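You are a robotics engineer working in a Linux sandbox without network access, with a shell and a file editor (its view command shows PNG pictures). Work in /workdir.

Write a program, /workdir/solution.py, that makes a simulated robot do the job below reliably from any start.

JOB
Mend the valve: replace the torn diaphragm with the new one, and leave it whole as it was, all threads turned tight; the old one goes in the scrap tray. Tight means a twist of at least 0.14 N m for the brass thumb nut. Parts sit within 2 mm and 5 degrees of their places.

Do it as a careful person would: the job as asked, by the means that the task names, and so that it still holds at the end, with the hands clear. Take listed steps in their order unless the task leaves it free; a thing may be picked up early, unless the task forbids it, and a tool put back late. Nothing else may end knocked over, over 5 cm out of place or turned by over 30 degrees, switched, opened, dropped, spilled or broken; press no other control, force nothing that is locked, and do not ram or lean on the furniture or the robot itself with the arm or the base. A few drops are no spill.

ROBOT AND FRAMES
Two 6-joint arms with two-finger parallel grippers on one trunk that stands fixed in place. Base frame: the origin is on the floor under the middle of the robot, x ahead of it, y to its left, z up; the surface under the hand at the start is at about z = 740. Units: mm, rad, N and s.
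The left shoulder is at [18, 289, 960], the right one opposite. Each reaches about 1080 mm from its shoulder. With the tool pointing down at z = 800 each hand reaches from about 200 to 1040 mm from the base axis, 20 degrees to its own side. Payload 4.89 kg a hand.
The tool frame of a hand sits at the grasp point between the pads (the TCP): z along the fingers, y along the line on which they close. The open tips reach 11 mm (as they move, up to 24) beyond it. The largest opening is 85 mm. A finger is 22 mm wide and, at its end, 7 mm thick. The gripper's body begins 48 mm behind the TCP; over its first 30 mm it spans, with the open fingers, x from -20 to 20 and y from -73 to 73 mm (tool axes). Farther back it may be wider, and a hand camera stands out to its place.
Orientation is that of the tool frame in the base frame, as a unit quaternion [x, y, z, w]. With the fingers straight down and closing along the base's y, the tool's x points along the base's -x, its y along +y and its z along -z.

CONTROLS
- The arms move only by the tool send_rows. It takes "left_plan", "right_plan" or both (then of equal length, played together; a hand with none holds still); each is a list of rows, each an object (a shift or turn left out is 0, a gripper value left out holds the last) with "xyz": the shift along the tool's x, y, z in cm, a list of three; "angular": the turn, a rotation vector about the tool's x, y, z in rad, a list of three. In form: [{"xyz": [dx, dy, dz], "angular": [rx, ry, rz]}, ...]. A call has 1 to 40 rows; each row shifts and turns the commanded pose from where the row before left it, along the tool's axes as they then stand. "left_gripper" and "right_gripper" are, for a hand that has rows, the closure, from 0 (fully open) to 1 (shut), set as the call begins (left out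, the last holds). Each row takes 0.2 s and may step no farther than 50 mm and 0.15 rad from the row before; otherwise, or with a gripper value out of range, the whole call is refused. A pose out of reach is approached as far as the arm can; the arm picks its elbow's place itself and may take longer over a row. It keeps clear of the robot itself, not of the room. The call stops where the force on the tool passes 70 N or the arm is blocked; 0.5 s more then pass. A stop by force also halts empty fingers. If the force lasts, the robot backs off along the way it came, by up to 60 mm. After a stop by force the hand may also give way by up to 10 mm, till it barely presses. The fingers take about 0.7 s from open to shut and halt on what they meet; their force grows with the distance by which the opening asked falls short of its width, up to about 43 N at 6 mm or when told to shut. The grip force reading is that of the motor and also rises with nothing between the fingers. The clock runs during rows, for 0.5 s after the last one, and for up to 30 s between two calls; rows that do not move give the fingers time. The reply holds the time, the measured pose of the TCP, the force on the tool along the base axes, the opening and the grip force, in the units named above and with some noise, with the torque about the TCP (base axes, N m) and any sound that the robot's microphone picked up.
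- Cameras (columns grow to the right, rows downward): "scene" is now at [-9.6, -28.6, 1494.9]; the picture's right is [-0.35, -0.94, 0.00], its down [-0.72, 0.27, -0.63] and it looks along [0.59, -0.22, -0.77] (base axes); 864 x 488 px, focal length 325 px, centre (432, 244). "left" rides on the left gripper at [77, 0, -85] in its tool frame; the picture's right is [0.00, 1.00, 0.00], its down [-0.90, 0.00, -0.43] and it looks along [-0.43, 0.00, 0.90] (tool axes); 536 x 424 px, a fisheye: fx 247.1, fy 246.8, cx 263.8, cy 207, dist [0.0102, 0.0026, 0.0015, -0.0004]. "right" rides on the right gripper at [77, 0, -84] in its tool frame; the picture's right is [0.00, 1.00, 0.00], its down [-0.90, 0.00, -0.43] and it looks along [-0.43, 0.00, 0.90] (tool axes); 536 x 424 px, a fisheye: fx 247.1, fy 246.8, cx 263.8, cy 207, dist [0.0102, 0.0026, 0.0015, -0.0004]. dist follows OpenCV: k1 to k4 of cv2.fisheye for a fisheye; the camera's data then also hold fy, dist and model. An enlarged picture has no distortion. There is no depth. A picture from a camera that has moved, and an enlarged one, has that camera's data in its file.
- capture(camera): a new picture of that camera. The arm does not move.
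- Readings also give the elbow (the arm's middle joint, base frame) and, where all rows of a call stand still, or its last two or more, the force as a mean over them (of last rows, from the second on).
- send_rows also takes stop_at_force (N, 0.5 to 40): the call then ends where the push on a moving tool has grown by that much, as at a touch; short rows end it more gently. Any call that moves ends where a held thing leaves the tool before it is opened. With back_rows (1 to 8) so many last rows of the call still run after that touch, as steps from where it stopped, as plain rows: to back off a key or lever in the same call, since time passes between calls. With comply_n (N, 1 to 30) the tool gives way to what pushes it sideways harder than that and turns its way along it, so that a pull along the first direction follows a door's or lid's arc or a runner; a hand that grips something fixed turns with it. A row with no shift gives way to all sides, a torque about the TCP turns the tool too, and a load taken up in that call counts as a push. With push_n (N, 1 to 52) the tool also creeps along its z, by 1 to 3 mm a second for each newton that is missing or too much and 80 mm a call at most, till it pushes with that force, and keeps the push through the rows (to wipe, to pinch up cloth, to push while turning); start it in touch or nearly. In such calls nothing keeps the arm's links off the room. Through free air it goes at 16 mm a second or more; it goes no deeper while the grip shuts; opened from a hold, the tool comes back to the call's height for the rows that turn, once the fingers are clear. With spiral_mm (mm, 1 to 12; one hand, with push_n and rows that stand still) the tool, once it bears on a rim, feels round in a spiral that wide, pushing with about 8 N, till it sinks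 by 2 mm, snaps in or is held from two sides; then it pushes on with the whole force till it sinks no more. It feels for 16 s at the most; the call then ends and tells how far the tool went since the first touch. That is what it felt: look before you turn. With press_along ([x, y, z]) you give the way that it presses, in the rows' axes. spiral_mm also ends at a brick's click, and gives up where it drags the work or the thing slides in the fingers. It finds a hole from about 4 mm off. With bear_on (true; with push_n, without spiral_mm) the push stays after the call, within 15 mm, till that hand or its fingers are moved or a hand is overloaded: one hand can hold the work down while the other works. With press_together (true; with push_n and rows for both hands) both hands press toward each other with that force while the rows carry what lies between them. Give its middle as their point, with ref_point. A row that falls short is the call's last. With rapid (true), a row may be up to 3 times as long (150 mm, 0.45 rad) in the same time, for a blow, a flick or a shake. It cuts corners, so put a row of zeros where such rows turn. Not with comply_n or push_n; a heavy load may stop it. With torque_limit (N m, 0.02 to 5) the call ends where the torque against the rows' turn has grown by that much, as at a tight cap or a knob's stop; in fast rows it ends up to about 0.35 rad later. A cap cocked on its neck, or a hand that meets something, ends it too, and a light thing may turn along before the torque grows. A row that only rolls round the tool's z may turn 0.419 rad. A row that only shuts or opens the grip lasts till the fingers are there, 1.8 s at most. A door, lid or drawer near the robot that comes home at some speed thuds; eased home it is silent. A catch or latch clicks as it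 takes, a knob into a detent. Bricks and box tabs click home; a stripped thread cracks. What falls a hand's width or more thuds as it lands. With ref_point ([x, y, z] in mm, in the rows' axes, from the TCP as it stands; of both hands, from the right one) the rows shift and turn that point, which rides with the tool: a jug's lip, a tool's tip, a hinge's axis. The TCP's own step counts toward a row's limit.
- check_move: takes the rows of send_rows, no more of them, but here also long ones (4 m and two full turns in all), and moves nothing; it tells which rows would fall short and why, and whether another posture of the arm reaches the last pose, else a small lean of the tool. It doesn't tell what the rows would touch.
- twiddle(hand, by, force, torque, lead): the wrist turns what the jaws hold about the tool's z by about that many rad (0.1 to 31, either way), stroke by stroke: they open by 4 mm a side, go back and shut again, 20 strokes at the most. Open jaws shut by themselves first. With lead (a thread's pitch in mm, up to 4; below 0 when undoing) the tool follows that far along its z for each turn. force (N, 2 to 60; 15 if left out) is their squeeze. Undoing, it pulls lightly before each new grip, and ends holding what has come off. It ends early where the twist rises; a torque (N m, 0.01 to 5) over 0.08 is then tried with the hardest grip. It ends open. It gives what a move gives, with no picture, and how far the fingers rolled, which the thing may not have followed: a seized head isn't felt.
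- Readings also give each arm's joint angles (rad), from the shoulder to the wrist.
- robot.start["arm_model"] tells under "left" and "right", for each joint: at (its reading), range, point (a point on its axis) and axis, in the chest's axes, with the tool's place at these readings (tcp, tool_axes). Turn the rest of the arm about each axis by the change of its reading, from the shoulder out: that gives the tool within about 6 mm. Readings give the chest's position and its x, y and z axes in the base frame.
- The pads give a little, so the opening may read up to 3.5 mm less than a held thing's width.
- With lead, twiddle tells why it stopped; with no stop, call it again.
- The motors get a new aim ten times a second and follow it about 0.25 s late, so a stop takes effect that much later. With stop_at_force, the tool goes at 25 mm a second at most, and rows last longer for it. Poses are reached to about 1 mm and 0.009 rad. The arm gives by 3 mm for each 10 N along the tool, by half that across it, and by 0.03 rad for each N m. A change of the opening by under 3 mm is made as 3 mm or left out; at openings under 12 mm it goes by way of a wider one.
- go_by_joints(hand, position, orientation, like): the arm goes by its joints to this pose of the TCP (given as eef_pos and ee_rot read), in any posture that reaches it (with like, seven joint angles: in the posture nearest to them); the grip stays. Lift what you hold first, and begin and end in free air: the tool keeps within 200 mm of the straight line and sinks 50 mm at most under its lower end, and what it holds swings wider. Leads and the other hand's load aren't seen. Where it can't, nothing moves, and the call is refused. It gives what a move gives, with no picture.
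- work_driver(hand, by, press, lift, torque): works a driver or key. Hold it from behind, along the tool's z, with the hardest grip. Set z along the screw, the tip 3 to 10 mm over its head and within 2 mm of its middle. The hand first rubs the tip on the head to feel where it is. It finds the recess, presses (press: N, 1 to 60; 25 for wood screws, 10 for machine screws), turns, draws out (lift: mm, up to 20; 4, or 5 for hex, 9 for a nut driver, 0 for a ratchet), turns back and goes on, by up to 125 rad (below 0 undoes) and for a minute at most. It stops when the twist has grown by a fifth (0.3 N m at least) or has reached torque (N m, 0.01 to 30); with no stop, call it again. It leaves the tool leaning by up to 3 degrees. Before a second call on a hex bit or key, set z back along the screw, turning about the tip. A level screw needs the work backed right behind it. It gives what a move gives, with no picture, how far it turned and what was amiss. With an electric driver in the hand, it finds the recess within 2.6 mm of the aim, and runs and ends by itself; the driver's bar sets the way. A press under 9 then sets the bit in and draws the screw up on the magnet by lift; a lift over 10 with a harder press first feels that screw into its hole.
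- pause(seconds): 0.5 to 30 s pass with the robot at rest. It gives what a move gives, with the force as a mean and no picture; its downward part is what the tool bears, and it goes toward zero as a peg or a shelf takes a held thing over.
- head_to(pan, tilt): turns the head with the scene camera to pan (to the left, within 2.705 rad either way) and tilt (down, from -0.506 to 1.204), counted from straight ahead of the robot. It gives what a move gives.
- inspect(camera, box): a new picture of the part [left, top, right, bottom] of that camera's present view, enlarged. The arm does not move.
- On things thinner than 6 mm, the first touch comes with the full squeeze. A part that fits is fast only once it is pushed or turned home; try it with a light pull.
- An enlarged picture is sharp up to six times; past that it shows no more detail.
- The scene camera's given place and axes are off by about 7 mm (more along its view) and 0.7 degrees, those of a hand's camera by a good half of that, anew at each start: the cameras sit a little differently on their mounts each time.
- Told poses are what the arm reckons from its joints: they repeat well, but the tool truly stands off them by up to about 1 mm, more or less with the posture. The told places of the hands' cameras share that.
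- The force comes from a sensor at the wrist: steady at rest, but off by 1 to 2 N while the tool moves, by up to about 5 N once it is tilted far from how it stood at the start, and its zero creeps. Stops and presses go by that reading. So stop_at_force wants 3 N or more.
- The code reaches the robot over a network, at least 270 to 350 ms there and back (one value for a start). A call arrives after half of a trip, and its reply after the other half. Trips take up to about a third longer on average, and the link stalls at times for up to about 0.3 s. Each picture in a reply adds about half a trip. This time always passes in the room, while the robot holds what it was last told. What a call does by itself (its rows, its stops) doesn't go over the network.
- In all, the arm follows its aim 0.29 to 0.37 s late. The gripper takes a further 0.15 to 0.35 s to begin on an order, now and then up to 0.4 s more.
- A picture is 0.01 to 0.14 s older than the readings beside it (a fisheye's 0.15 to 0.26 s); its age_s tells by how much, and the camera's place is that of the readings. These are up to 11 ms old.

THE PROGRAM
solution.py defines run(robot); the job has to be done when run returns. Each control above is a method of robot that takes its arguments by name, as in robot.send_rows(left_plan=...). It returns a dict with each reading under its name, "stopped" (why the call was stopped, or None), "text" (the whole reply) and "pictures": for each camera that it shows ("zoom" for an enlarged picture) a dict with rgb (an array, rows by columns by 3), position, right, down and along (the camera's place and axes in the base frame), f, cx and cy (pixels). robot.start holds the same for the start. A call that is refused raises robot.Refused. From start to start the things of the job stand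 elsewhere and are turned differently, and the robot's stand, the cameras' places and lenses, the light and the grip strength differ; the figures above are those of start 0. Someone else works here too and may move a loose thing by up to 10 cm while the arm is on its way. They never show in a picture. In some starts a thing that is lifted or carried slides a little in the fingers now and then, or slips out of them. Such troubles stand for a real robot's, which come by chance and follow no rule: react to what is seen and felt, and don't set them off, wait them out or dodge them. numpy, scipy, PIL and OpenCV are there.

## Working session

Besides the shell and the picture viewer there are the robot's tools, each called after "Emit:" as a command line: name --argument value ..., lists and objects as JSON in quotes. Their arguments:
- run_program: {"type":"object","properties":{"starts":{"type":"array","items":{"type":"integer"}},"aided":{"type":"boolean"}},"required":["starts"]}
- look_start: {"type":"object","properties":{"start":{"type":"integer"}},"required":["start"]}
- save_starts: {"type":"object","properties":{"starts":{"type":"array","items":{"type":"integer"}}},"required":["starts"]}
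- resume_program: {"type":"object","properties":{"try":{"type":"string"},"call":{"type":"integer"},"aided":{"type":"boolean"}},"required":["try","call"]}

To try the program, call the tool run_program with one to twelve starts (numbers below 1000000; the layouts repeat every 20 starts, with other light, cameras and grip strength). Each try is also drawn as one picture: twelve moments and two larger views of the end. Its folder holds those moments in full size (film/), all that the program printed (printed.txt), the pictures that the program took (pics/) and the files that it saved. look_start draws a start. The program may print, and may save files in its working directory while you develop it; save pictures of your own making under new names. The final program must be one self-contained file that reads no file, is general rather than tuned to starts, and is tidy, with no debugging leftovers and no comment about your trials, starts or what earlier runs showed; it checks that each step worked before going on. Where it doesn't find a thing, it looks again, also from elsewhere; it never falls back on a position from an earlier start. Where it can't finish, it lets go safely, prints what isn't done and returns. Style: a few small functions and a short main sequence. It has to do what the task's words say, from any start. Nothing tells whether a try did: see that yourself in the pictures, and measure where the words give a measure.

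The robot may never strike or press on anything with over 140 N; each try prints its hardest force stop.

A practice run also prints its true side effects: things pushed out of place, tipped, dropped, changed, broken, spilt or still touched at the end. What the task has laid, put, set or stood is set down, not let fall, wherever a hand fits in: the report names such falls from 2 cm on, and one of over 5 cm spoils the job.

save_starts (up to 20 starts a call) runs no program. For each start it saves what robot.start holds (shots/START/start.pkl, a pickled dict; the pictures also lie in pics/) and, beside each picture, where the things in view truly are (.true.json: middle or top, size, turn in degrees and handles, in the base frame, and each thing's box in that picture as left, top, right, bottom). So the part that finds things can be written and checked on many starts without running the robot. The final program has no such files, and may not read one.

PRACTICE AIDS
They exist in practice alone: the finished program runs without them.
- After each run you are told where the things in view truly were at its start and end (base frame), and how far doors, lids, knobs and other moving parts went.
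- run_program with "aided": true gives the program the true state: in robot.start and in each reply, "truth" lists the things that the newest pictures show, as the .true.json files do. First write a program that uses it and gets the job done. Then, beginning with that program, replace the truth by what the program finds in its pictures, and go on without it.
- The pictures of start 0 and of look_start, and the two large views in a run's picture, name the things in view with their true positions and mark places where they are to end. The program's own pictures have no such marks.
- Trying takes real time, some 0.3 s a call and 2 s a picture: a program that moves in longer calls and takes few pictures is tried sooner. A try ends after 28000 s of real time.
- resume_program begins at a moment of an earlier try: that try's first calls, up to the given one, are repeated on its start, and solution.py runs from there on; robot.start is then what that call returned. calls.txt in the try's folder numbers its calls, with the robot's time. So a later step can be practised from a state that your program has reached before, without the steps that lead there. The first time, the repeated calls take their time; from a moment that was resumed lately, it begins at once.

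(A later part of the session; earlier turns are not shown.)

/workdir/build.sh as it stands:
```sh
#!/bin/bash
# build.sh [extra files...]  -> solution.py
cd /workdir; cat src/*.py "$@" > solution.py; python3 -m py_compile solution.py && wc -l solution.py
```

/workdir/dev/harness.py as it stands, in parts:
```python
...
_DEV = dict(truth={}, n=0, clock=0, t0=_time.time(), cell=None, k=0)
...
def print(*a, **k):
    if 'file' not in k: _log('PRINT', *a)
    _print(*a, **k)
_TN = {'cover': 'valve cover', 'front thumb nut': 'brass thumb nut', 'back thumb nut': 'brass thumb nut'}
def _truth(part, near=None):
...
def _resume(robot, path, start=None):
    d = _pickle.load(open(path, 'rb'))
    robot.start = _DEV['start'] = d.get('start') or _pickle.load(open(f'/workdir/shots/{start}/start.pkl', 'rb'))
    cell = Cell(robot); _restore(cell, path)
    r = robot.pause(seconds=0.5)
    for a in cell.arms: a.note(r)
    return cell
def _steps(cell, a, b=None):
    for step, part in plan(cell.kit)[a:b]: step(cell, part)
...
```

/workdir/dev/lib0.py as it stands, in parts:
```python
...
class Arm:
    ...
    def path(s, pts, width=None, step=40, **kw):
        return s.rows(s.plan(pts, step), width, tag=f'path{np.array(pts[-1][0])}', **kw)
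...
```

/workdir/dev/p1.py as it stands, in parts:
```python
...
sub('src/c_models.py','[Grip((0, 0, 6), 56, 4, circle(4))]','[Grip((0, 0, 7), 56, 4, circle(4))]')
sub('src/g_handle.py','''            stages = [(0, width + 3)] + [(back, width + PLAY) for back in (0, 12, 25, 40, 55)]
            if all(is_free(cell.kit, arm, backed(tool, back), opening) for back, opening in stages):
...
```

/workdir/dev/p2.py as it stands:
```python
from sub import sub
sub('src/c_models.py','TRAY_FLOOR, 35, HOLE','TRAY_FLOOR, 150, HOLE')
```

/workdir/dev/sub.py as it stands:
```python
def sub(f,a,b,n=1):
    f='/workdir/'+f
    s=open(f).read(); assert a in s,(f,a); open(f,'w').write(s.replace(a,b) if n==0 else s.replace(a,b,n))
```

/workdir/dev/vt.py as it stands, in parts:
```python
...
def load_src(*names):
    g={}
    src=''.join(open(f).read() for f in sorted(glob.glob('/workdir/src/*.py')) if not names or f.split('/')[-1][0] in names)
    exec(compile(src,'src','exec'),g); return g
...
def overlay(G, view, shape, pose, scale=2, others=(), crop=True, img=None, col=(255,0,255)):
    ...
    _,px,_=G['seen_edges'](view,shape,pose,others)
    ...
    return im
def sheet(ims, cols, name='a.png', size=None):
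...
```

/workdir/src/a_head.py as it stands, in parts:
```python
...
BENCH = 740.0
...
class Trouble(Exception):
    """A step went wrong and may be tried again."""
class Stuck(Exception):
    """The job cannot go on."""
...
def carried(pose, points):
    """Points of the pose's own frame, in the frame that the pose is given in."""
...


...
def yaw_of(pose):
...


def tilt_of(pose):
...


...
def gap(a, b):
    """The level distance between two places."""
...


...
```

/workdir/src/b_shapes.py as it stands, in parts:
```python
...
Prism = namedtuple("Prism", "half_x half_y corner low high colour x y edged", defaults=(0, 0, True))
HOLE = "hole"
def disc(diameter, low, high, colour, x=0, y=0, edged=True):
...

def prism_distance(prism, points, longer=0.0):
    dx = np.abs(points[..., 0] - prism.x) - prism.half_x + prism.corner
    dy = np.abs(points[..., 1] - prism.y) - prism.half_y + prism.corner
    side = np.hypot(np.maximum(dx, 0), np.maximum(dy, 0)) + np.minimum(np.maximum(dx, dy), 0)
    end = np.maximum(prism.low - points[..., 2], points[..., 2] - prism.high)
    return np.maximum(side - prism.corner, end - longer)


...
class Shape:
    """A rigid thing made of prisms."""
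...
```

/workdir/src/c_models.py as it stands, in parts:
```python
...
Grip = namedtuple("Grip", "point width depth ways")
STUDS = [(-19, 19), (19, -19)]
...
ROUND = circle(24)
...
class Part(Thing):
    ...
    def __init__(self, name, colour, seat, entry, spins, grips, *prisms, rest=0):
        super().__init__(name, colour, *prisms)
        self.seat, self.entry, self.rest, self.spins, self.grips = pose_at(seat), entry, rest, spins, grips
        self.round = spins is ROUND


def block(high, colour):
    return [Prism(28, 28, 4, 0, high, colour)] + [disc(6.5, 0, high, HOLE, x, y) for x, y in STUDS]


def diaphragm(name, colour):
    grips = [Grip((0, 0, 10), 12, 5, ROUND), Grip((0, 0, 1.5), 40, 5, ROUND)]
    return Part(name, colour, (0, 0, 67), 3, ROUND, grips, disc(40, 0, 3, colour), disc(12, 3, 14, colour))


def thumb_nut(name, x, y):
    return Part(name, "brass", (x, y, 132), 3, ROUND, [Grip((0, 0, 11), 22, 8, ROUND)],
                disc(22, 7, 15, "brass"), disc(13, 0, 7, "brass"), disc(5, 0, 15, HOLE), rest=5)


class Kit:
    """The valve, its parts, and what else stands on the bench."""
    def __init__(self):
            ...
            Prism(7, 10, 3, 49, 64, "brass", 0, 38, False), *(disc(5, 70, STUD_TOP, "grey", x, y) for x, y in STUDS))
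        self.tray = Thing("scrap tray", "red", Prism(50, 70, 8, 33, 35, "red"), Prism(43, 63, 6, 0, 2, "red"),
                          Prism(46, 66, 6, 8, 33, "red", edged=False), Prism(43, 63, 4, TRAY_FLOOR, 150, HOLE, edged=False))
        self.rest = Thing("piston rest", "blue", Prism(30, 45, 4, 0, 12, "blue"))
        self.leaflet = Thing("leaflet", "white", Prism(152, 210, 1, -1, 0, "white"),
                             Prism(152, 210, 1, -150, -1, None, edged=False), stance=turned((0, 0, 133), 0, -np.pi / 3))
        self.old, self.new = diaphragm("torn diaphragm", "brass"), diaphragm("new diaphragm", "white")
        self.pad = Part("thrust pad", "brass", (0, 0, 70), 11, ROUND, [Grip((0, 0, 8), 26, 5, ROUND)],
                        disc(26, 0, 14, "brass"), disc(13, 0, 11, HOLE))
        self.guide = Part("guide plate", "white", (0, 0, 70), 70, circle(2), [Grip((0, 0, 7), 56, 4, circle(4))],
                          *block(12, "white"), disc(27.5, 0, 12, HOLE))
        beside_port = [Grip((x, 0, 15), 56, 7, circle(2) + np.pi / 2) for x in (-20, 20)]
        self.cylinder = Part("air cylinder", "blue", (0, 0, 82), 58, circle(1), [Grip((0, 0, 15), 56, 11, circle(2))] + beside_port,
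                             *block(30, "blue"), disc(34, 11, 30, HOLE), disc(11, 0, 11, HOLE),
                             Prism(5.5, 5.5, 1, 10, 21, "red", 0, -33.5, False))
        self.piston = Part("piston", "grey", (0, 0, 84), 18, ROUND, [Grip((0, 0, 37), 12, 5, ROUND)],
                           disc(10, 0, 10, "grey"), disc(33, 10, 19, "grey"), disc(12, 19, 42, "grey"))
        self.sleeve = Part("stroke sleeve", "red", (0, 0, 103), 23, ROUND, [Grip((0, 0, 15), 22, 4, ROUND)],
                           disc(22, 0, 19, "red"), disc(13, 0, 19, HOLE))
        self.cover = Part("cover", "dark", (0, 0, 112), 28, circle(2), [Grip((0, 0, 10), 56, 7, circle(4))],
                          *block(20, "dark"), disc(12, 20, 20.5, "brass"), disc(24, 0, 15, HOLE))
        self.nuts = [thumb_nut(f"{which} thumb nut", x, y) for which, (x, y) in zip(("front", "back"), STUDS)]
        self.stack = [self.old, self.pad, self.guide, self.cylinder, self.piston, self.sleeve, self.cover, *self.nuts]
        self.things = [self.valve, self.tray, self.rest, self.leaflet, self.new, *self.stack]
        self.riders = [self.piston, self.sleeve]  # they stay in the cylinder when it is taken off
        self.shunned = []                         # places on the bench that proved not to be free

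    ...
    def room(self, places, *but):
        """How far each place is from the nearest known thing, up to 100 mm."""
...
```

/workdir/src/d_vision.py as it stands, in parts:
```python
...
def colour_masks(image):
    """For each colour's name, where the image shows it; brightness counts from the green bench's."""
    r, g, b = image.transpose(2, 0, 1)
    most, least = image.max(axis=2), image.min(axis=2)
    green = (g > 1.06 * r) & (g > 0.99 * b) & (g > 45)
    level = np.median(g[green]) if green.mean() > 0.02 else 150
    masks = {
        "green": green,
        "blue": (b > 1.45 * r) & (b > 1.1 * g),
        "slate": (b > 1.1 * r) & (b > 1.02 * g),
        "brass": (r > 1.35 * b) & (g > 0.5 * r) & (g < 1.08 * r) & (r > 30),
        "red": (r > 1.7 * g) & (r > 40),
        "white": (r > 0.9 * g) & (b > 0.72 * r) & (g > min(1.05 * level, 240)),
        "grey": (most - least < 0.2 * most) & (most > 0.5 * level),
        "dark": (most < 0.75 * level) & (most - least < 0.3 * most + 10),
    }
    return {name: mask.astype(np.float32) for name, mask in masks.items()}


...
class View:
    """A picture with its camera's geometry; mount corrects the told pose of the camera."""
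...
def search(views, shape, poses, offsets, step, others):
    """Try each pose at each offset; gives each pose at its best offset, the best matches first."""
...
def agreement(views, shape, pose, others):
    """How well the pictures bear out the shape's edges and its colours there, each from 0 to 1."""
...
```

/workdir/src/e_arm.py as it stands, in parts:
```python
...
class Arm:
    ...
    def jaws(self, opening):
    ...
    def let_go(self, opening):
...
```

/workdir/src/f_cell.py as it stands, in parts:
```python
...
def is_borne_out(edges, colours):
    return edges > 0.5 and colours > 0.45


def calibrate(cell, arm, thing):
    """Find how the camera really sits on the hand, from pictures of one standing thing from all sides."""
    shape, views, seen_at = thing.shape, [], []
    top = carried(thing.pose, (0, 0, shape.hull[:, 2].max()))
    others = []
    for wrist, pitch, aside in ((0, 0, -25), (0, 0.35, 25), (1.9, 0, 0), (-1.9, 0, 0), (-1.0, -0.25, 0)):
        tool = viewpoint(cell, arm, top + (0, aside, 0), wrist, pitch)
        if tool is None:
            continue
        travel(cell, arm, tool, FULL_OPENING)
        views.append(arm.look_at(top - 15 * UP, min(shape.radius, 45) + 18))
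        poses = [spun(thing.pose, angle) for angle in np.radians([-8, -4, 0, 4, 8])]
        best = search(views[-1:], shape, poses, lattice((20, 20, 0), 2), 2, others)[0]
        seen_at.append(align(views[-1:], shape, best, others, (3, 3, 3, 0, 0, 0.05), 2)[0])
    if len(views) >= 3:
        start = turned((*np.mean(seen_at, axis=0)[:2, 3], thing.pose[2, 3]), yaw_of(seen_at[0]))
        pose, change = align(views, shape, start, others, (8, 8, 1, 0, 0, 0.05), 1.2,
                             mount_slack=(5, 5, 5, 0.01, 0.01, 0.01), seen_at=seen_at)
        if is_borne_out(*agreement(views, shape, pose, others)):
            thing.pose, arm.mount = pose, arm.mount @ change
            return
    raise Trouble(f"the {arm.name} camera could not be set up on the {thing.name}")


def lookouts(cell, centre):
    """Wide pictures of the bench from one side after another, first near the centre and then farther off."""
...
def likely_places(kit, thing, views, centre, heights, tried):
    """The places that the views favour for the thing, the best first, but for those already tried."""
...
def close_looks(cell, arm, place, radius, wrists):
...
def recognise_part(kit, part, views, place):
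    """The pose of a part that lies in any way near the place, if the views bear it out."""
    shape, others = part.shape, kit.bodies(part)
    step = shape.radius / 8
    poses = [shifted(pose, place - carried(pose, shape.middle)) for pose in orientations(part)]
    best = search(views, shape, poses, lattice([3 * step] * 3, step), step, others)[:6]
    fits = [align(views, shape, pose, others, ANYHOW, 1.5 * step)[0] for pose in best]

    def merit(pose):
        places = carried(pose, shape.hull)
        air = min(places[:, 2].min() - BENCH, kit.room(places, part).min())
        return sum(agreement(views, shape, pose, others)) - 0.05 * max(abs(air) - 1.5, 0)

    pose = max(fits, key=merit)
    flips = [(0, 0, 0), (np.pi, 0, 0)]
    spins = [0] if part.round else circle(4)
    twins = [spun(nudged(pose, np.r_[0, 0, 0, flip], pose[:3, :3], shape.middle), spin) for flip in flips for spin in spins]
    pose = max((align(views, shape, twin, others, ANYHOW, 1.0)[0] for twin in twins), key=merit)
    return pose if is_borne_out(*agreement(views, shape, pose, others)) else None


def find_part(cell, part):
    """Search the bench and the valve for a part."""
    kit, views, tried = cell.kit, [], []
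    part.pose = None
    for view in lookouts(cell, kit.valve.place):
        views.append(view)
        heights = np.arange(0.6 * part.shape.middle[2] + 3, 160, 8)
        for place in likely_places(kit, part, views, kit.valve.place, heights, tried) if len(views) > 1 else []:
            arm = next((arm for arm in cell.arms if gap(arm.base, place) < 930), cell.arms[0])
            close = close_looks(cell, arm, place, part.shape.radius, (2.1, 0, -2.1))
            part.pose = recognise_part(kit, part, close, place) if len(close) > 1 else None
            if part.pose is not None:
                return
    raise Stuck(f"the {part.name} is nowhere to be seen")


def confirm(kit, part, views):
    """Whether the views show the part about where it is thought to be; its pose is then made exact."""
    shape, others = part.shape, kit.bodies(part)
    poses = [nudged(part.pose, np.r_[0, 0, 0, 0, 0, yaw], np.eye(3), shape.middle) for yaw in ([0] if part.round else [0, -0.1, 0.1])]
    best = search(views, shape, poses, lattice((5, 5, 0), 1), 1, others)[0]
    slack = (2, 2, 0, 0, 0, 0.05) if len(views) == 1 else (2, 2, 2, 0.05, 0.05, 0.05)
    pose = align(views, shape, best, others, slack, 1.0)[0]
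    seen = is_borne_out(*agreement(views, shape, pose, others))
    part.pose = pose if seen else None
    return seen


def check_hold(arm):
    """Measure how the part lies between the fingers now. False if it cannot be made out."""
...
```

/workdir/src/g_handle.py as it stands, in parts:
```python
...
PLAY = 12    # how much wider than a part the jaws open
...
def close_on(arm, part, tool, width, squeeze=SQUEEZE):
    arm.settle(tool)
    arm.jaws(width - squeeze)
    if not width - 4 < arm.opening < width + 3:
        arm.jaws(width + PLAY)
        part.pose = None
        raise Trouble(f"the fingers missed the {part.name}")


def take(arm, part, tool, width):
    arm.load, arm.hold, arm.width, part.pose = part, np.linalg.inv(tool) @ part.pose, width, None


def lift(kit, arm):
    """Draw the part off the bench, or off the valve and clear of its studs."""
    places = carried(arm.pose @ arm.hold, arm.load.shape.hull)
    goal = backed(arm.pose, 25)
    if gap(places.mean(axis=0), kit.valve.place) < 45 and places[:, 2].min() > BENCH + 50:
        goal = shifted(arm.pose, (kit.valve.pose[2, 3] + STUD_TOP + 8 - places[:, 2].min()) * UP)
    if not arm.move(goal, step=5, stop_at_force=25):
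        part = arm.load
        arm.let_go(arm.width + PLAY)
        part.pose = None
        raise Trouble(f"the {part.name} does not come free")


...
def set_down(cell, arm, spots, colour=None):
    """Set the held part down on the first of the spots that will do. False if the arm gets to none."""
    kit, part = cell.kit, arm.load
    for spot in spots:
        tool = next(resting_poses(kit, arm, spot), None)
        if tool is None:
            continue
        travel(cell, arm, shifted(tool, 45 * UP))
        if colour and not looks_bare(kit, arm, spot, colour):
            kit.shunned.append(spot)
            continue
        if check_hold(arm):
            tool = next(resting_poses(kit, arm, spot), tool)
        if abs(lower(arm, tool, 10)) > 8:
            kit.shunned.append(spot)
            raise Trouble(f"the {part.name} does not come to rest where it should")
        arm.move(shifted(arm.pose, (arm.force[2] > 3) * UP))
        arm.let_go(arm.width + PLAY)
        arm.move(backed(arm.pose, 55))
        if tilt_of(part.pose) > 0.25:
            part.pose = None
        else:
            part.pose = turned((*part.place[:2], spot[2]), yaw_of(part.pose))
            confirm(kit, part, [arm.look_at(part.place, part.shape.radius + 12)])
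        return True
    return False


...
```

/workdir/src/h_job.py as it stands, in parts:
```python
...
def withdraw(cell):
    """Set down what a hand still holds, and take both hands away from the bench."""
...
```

View /workdir/pics/b.png

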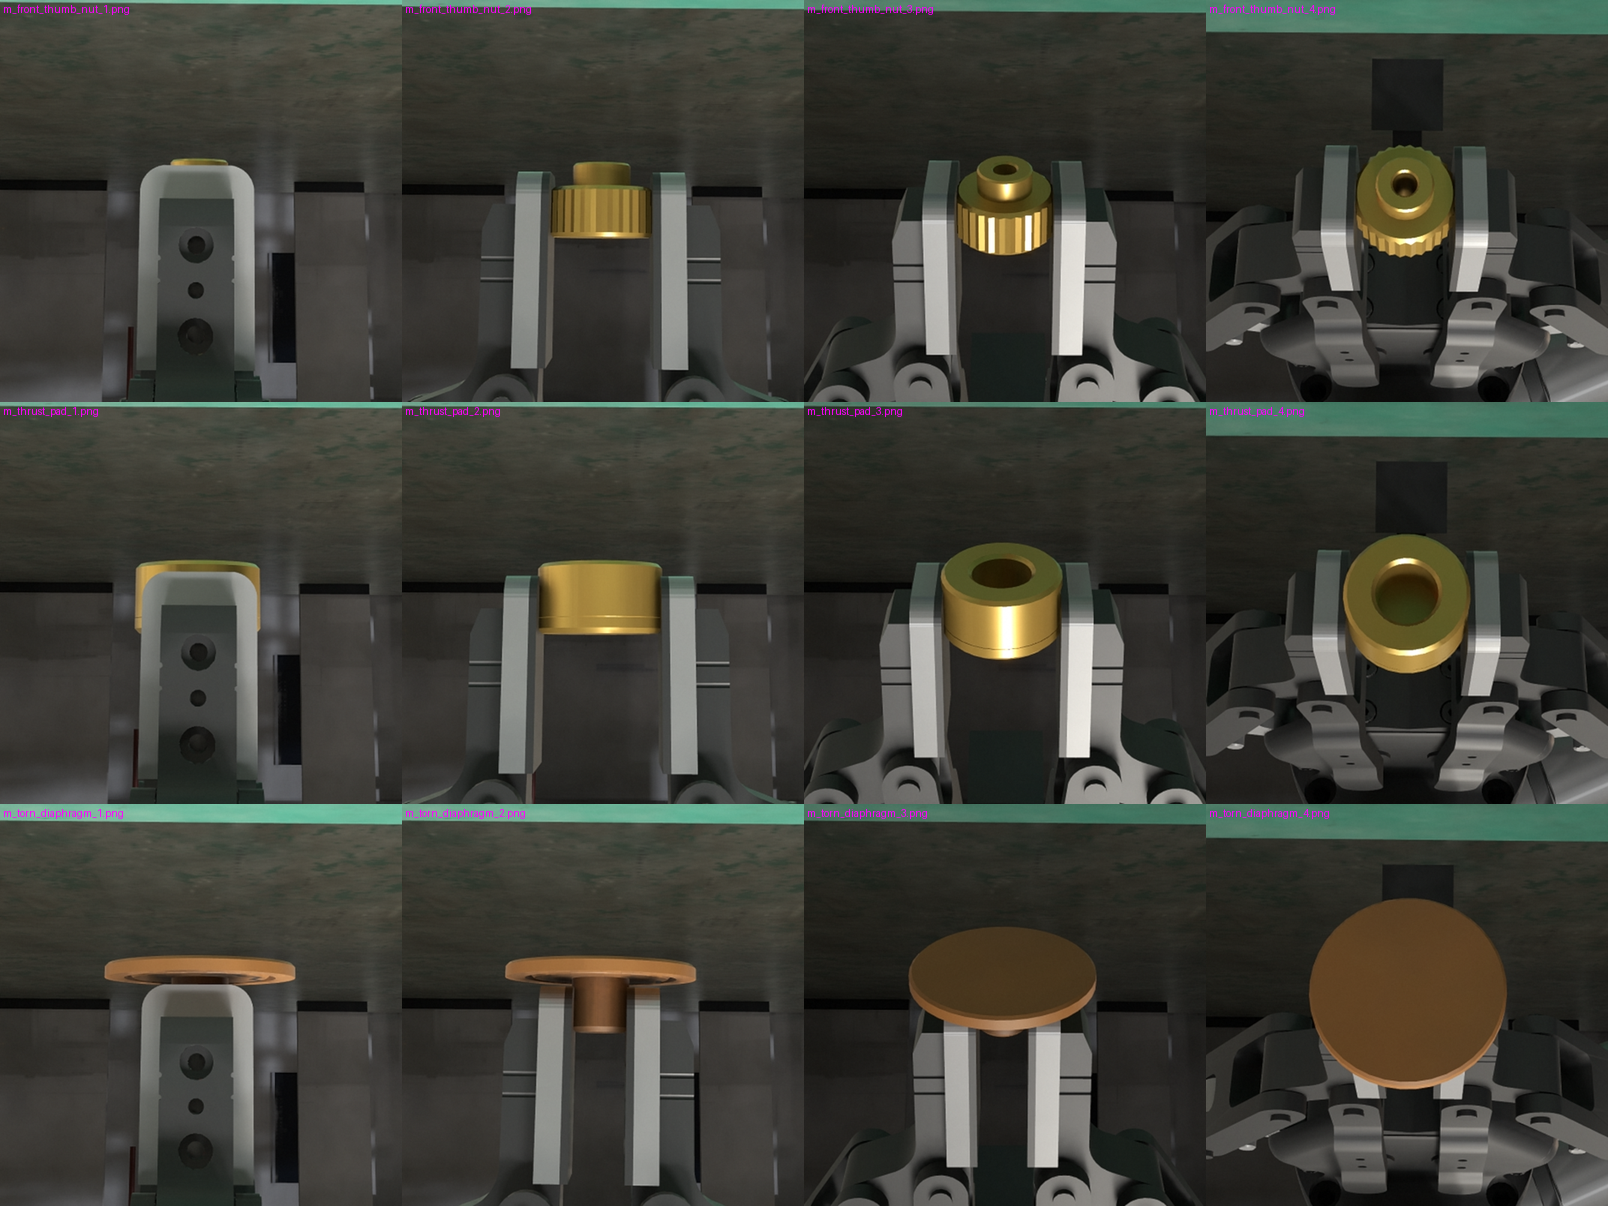

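View /workdir/pics/a.png

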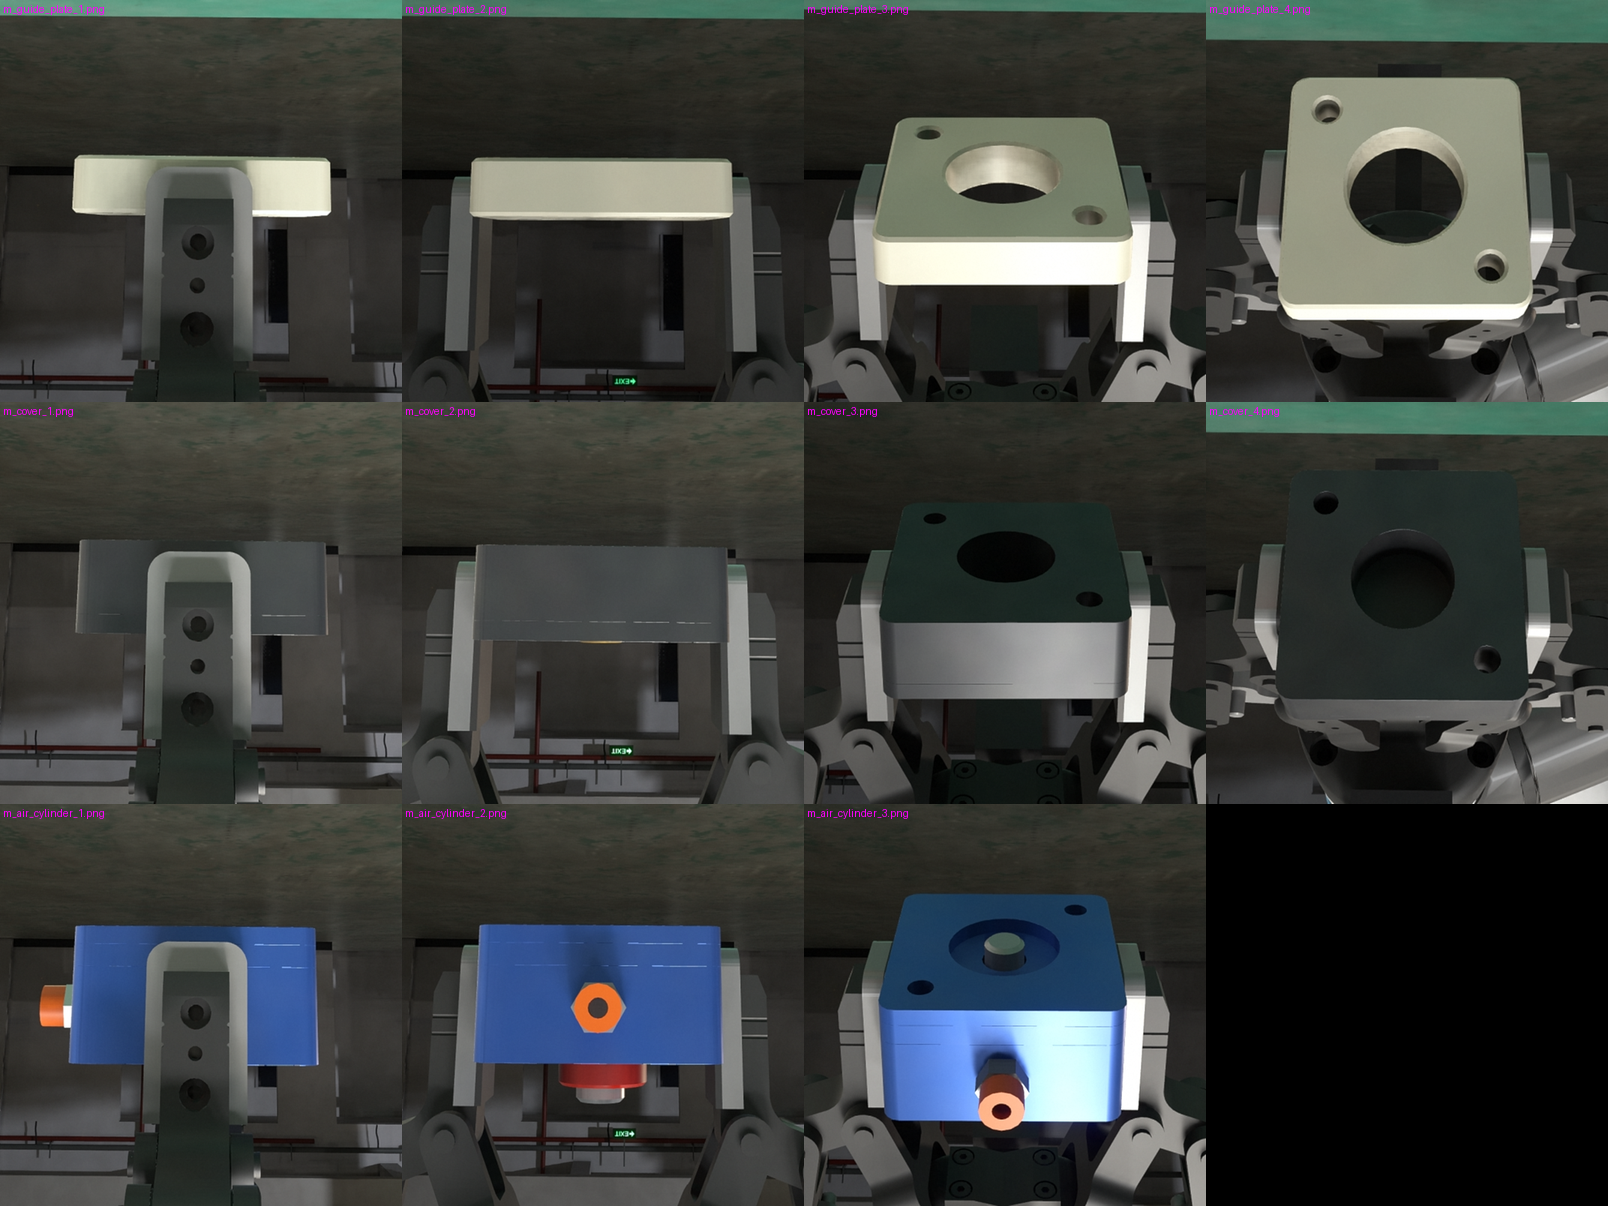

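```bash
cd /workdir/dev && cat > redo.py <<'E'
"""re-run confirm / hold fits on dumps: redo.py run [filter]"""
from vt import *
import os,re
G=load_src(); globals().update(G)
def load_dump(f):
    d=pickle.load(open(f,'rb')); pose,others,truth=d[-3:]
    views=[]
    for pic,vp,hp,hpr in d[:-3]:
        v=View(pic,np.eye(4),(Shape(*[Prism(*q) for q in hpr]),hp)); v.pose=vp; views.append(v)
    others=[(Shape(*[Prism(*q) for q in pr]),p) for pr,p in others]
    k=f[-7:-4]; tag=os.path.basename(glob.glob(os.path.dirname(f)+f'/ov_{k}_*')[0])[:-4].split('_',3)[2:]
    kind=tag[0] if tag[0] in('hold','conf','rec') else tag[1].split('_')[0]
    name=os.path.basename(glob.glob(os.path.dirname(f)+f'/ov_{k}_*')[0])[:-4].split('_',4)[4].replace('_',' ')
    return views,pose,others,truth,kind,name
TN={'cover':'valve cover','front thumb nut':'brass thumb nut','back thumb nut':'brass thumb nut'}
def err(part,pose,truth):
    mid=carried(pose,part.shape.middle+((0,-5.5,0) if 'cyl' in part.name else 0))
    c=[t for t in truth if TN.get(part.name,part.name) in t['name'] and 'centre' in t]
    return mid-min(c,key=lambda t:np.linalg.norm(mid-t['centre']))['centre'] if c else None
if __name__=='__main__':
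    kit=Kit(); ims=[]
    for f in sorted(sum([glob.glob(f'/workdir/runs/{r}*/dump_*.pkl') for r in sys.argv[1].split(',')],[])):
        views,pose,others,truth,kind,name=load_dump(f)
        if len(sys.argv)>2 and not re.search(sys.argv[2],kind+' '+name+' '+f): continue
        part=next(t for t in kit.things if t.name==name); e0=err(part,pose,truth)
        if kind=='conf':
            part.pose=pose; kit.bodies=lambda *a: others; ok=confirm(kit,part,views); p=part.pose if ok else pose
        elif kind=='hold':
            class A: pass
            a=A(); a.load=part; a.pose=views[0].hand[1]; a.hold=np.linalg.inv(a.pose)@pose; a.look_at=lambda *x: views[0]; ok=check_hold(a); p=a.pose@a.hold
        else: continue
        print(f[14:17],f[-7:-4],kind,name,ok,'old',e0,'new',err(part,p,truth),f"tilt {np.degrees(tilt_of(p)):.1f} yaw {np.degrees(yaw_of(p)):.1f}",np.array(agreement(views,part.shape,p,others)))
        ims.append(overlay(G,views[0],part.shape,p,1,others))
    if ims: sheet(ims[:15],5,size=330)
E
cat > p3.py <<'E'
from sub import sub
sub('src/b_shapes.py','''def prism_distance(''','''def bevelled(prism, by):
    """The prism with its rims broken, as a narrower one and a shorter one."""
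    return [prism._replace(half_x=prism.half_x - by, half_y=prism.half_y - by, corner=prism.corner - by),
            prism._replace(low=prism.low + by, high=prism.high - by)]


def prism_distance(''')
sub('src/c_models.py','''def block(high, colour):
    return [Prism(28, 28, 4, 0, high, colour)] + [disc(6.5, 0, high, HOLE, x, y) for x, y in STUDS]
''','''def block(high, colour):
    return Prism(28, 28, 4, 0, high, colour)


def stud_holes(diameter, high):
    return [disc(diameter, 0, high, HOLE, x, y) for x, y in STUDS]
''')
sub('src/c_models.py','disc(40, 0, 3, colour), disc(12, 3, 14, colour))','disc(40, 0, 3, colour), disc(11.6, 3, 13.7, colour))')
sub('src/c_models.py','''[Grip((0, 0, 11), 22, 8, ROUND)],
                disc(22, 7, 15, "brass"), disc(13, 0, 7, "brass"), disc(5, 0, 15, HOLE), rest=5)''','''[Grip((0, 0, 10), 22, 7, ROUND)],
                disc(21.6, 5, 15, "brass"), disc(12, 0, 5, "brass"), disc(5.2, 0, 15, HOLE), rest=5)''')
sub('src/c_models.py','''disc(26, 0, 14, "brass"), disc(13, 0, 11, HOLE))''','''*bevelled(disc(26, 0, 14, "brass"), 0.8), disc(13, 0, 10, HOLE))''')
sub('src/c_models.py','''*block(12, "white"), disc(27.5, 0, 12, HOLE))''','''*bevelled(block(12, "white"), 0.7), *stud_holes(6.8, 12), disc(28, 0, 12, HOLE))''')
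sub('src/c_models.py','''*block(30, "blue"), disc(34, 11, 30, HOLE), disc(11, 0, 11, HOLE),
                             Prism(5.5, 5.5, 1, 10, 21, "red", 0, -33.5, False))''','''block(30, "blue"), Prism(5, 5.5, 1, 13, 23, "red", 0, -33.5, False), *stud_holes(6.2, 30),
                             disc(34, 10, 30, HOLE), disc(11, 4, 10, HOLE), disc(28, 0, 4, HOLE))''')
sub('src/c_models.py','''*block(20, "dark"), disc(12, 20, 20.5, "brass"), disc(24, 0, 15, HOLE))''','''block(20, "dark"), disc(12, 20, 20.5, "brass"), *stud_holes(6.2, 20), disc(24, 0, 15, HOLE))''')
sub('src/d_vision.py','(g > min(1.05 * level, 240))','(g > 0.6 * level)')
E
python3 p3.py && python3 redo.py 018,019 'dump_0(0[1-9]|2[4-9]|3[0-6])' | awk '!($1=="019" && $2>9)'; python3 redo.py 018,019 '(nut.*018|019.*dump_00[1-9])' >/dev/null
```

```text
018 024 conf front thumb nut True old [ 0.08 -0.14  0.04] new [ 0.07 -0.16  0.04] tilt 0.0 yaw -2.7 [1.   0.97]
018 025 hold front thumb nut True old [ 0.32 -0.2  -1.11] new [-0.9   1.51 -3.04] tilt 3.7 yaw 0.3 [0.95 0.97]
018 026 conf front thumb nut True old [ 0.16 -0.01  0.5 ] new [ 0.33 -0.09  0.5 ] tilt 0.0 yaw -2.7 [0.91 1.  ]
018 027 conf back thumb nut True old [0.28 0.02 0.04] new [0.15 0.01 0.04] tilt 0.0 yaw -0.9 [0.98 1.  ]
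018 028 hold back thumb nut True old [ 0.32  0.6  -1.67] new [-0.97  2.04 -3.34] tilt 3.7 yaw 0.3 [0.93 0.97]
018 029 conf back thumb nut True old [0.22 0.01 0.5 ] new [ 0.28 -0.1   0.5 ] tilt 0.0 yaw -3.3 [0.94 1.  ]
018 030 conf cover True old [ 0.28 -0.14 -0.21] new [ 0.27 -0.15 -0.21] tilt 0.0 yaw 0.5 [0.97 0.98]
018 031 hold cover True old [-0.2  -0.43  0.07] new [-0.22 -0.45  0.09] tilt 0.4 yaw 0.6 [0.92 0.99]
018 032 conf cover True old [-0.34 -0.22  0.25] new [-0.34 -0.22  0.25] tilt 0.0 yaw 0.6 [1.   0.99]
018 033 conf air cylinder True old [ 0.16  0.24 -0.46] new [ 0.16  0.24 -0.46] tilt 0.0 yaw 0.5 [1.   0.89]
018 034 hold air cylinder True old [-0.2   0.01  0.03] new [-0.2   0.01  0.04] tilt 0.3 yaw 0.9 [0.88 0.93]
018 035 conf air cylinder True old [-0.03  0.23  0.  ] new [-0.03  0.23  0.  ] tilt 0.0 yaw 0.9 [1.   0.92]
018 036 conf guide plate True old [ 0.52 -0.26 -0.46] new [ 0.66 -0.37 -0.46] tilt 0.0 yaw 0.3 [0.88 1.  ]
019 001 conf guide plate True old [-0.62 -0.12 -0.46] new [-0.17 -0.23 -0.46] tilt 0.0 yaw 0.6 [0.89 0.98]
019 002 hold guide plate True old [ 0.57 -0.05 -0.95] new [ 0.48 -0.07 -0.13] tilt 0.6 yaw 0.9 [0.89 0.86]
019 003 conf guide plate True old [-0.8  -0.07  0.  ] new [-0.4  -0.02  0.  ] tilt 0.0 yaw 1.3 [0.89 0.88]
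019 004 conf thrust pad True old [-0.29  0.21 -0.46] new [ 0.17 -0.19 -0.46] tilt 0.0 yaw 0.0 [0.91 1.  ]
019 005 hold thrust pad True old [ 0.84 -0.57 -1.84] new [ 0.62 -0.5  -0.87] tilt 0.2 yaw -0.4 [0.96 0.78]
019 006 conf thrust pad True old [-0.41 -0.17  0.  ] new [ 0.   -0.38  0.  ] tilt 0.0 yaw -3.8 [1.   0.91]
019 007 conf torn diaphragm True old [ 0.47 -1.48 -0.61] new [ 0.36 -1.53 -0.61] tilt 0.0 yaw -0.8 [0.88 0.97]
019 008 hold torn diaphragm True old [-0.41 -1.08  0.03] new [-0.25 -1.25 -0.4 ] tilt 0.4 yaw -0.2 [0.94 0.52]
019 009 conf torn diaphragm True old [-0.07 -1.1  -0.15] new [-0.07 -1.11 -0.15] tilt 0.0 yaw -0.9 [0.96 0.97]
```

View /workdir/pics/a.png

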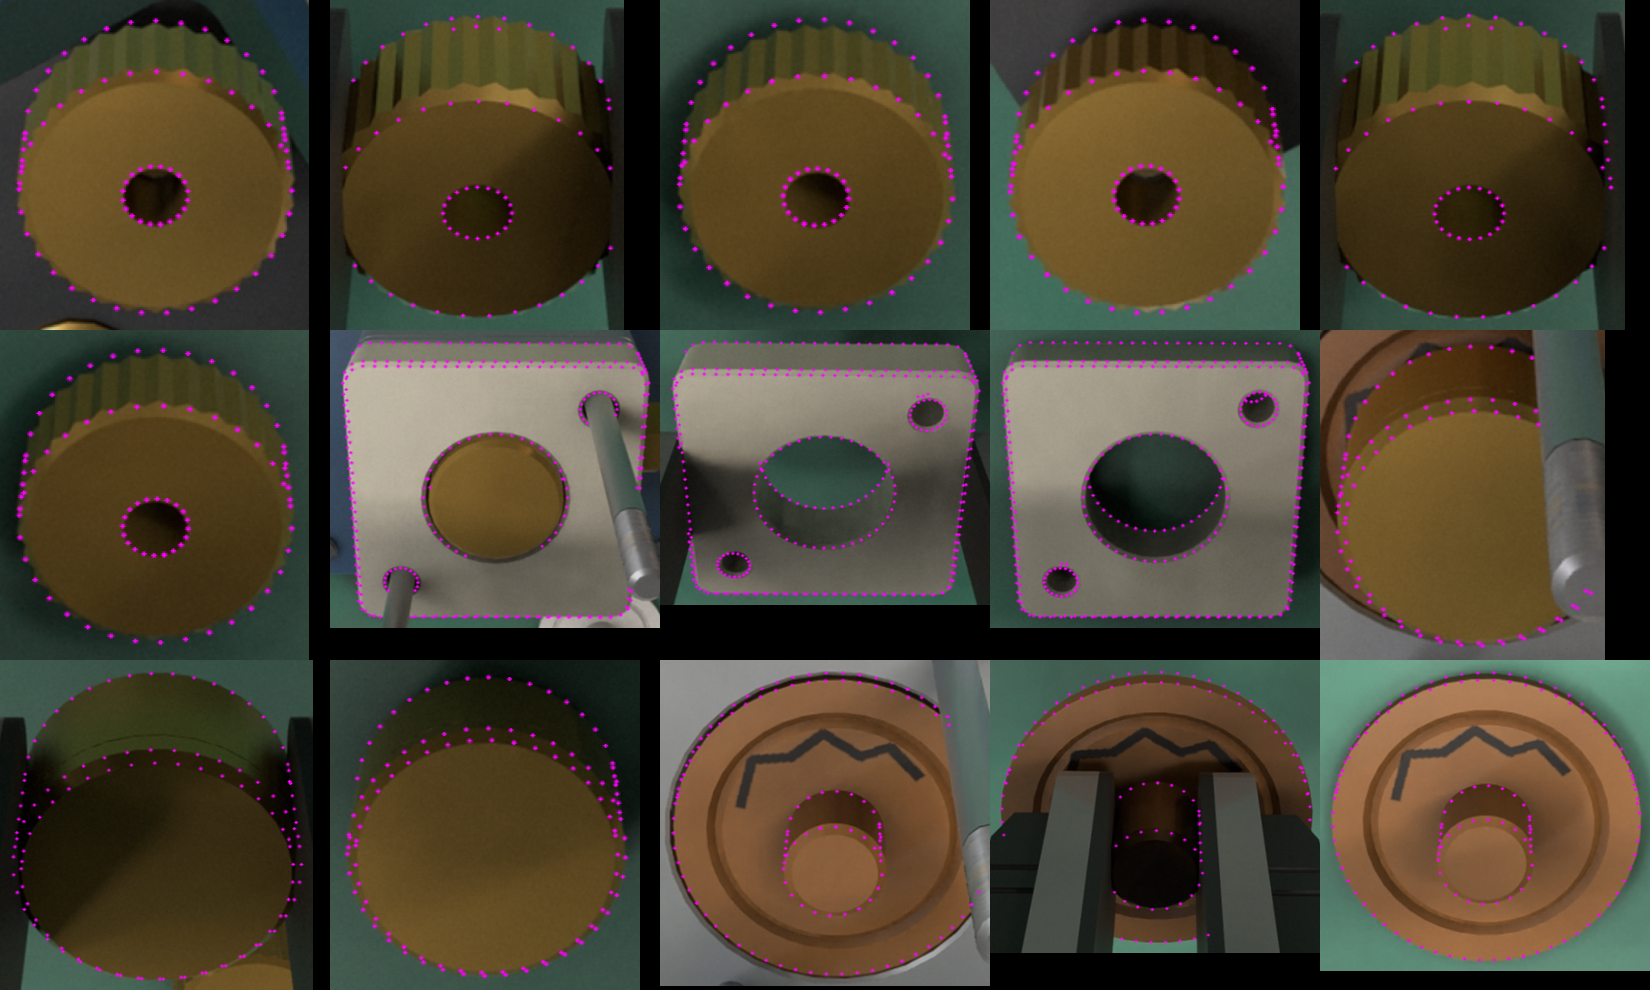

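```bash
cd /workdir/dev && cat > p4.py <<'E'
from sub import sub
sub('src/c_models.py','disc(21.6, 5, 15, "brass"), disc(12','*bevelled(disc(21.8, 5, 15, "brass"), 0.6), disc(12')
sub('src/c_models.py','''        self.round = spins is ROUND
''','''        self.round, self.last_place = spins is ROUND, None

    def lose(self):
        """Its pose is no longer trusted; the search for it will begin where it was."""
        self.last_place, self.pose = self.place, None
''')
sub('src/f_cell.py','''def find_part(cell, part):
    """Search the bench and the valve for a part."""
    kit, views, tried = cell.kit, [], []
    part.pose = None
    for view in lookouts(cell, kit.valve.place):
        views.append(view)
        heights = np.arange(0.6 * part.shape.middle[2] + 3, 160, 8)
        for place in likely_places(kit, part, views, kit.valve.place, heights, tried) if len(views) > 1 else []:
            arm = next((arm for arm in cell.arms if gap(arm.base, place) < 930), cell.arms[0])
            close = close_looks(cell, arm, place, part.shape.radius, (2.1, 0, -2.1))
            part.pose = recognise_part(kit, part, close, place) if len(close) > 1 else None
            if part.pose is not None:
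                return
    raise Stuck(f"the {part.name} is nowhere to be seen")
''','''def leads(cell, part):
    """Places where the part may lie: where it was last, and then what wide pictures suggest."""
    kit, views, tried = cell.kit, [], []
    if part.last_place is not None:
        yield part.last_place
    heights = np.arange(0.6 * part.shape.middle[2] + 3, 160, 8)
    for view in lookouts(cell, kit.valve.place):
        views.append(view)
        if len(views) > 1:
            yield from likely_places(kit, part, views, kit.valve.place, heights, tried)


def find_part(cell, part):
    """Search the bench and the valve for a part."""
    for place in leads(cell, part):
        arm = next((arm for arm in cell.arms if gap(arm.base, place) < 930), cell.arms[0])
        views = close_looks(cell, arm, place, part.shape.radius, (2.1, 0, -2.1))
        part.pose = recognise_part(cell.kit, part, views, place) if len(views) > 1 else None
        if part.pose is not None:
            return
    raise Stuck(f"the {part.name} is nowhere to be seen")
''')
sub('src/f_cell.py','''    seen = is_borne_out(*agreement(views, shape, pose, others))
    part.pose = pose if seen else None
    return seen
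''','''    if is_borne_out(*agreement(views, shape, pose, others)):
        part.pose = pose
    else:
        part.lose()
    return part.pose is not None
''')
sub('src/f_cell.py','edges > 0.5 and colours > 0.45','edges > 0.62 and colours > 0.4')
sub('src/f_cell.py','''    def merit(pose):
        places = carried(pose, shape.hull)
        air = min(places[:, 2].min() - BENCH, kit.room(places, part).min())
        return sum(agreement(views, shape, pose, others)) - 0.05 * max(abs(air) - 1.5, 0)
''','''    def air(pose):
        places = carried(pose, shape.hull)
        return min(places[:, 2].min() - BENCH, kit.room(places, part).min())

    def merit(pose):
        return sum(agreement(views, shape, pose, others)) - 0.05 * max(abs(air(pose)) - 1.5, 0)
''')
sub('src/f_cell.py','''    return pose if is_borne_out(*agreement(views, shape, pose, others)) else None


def leads''','''    return pose if air(pose) > -4 and is_borne_out(*agreement(views, shape, pose, others)) else None


def leads''')
sub('src/g_handle.py','''        arm.jaws(width + PLAY)
        part.pose = None
''','''        arm.jaws(width + PLAY)
        part.lose()
''')
sub('src/g_handle.py','''        arm.let_go(arm.width + PLAY)
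        part.pose = None
''','''        arm.let_go(arm.width + PLAY)
        part.lose()
''')
sub('src/g_handle.py','''            part.pose = None
            raise Trouble(f"the fingers met''','''            part.lose()
            raise Trouble(f"the fingers met''')
sub('src/g_handle.py','''        if tilt_of(part.pose) > 0.25:
            part.pose = None
''','''        if tilt_of(part.pose) > 0.25:
            part.lose()
''')
sub('src/g_handle.py','''width, None


def lift''','''width, None
    part.last_place = None


def lift''')
E
python3 p4.py && python3 redo.py 018,020 'nut' 
cat > s_r.py <<'E'
_DEV['dump']=True
def _scenario(robot):
    cell=_resume(robot,'/workdir/runs/019_start4/state_312.pkl')
    _DEV['n']=313
    _steps(cell,6)
    withdraw(cell)
E
cd .. && ./build.sh dev/harness.py dev/s_r.py
```

```text
018 024 conf front thumb nut True old [ 0.08 -0.14  0.04] new [ 0.19 -0.22  0.04] tilt 0.0 yaw -0.7 [0.95 0.96]
018 025 hold front thumb nut True old [ 0.32 -0.2  -1.11] new [-0.44  0.94 -1.91] tilt 1.3 yaw 0.3 [1.   0.93]
018 026 conf front thumb nut True old [ 0.16 -0.01  0.5 ] new [0.17 0.1  0.5 ] tilt 0.0 yaw -7.0 [0.96 1.  ]
018 027 conf back thumb nut True old [0.28 0.02 0.04] new [ 0.32 -0.09  0.04] tilt 0.0 yaw -3.4 [0.96 1.  ]
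018 028 hold back thumb nut True old [ 0.32  0.6  -1.67] new [-0.14  0.94 -1.54] tilt 1.9 yaw 0.3 [0.97 0.94]
018 029 conf back thumb nut True old [0.22 0.01 0.5 ] new [0.25 0.04 0.5 ] tilt 0.0 yaw -6.2 [0.95 1.  ]
1480 solution.py
```

Emit:
resume_program --try "019_start4" --call 312 --aided true

```text
start 4: the program ran to its end; ended at 1731 s after 610 calls; force stops 0; side effects: none; picture: runs/021_start4/film.png
truly, at the start (base frame, mm): new diaphragm middle [713.0, -16.0, 747.0], turned -118.0 degrees; guide plate middle [620.0, -50.0, 816.0], turned -90.0 degrees; air cylinder middle [620.0, -56.0, 837.0], turned -90.0 degrees; valve cover middle [620.0, -50.0, 862.0], turned -90.0 degrees; brass thumb nut middle [601.0, -31.0, 879.0], turned -90.0 degrees; brass thumb nut middle [639.0, -69.0, 879.0], turned -90.0 degrees; scrap top [670.0, -350.0, 744.0], turned -90.0 degrees; scrap tray middle [670.0, -350.0, 757.0], turned -90.0 degrees; leaflet middle [862.0, 45.0, 873.0], turned -91.0 degrees
truly, at the end (base frame, mm): guide plate middle [619.0, -50.0, 816.0], turned -90.0 degrees; air cylinder middle [620.0, -55.0, 837.0], turned -90.0 degrees; valve cover middle [619.0, -50.0, 862.0], turned -90.0 degrees; brass thumb nut middle [601.0, -31.0, 879.0], turned 65.0 degrees; brass thumb nut middle [639.0, -69.0, 879.0], turned 44.0 degrees; torn diaphragm middle [670.0, -346.0, 751.0], turned -90.0 degrees; scrap top [670.0, -350.0, 744.0], turned -90.0 degrees
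Trying again: the new diaphragm is not as expected in the fingers.
Trying again: the new diaphragm is not as expected in the fingers.
Trying again: the new diaphragm is not as expected in the fingers.
Trying again: the new diaphragm is not as expected in the fingers.
```

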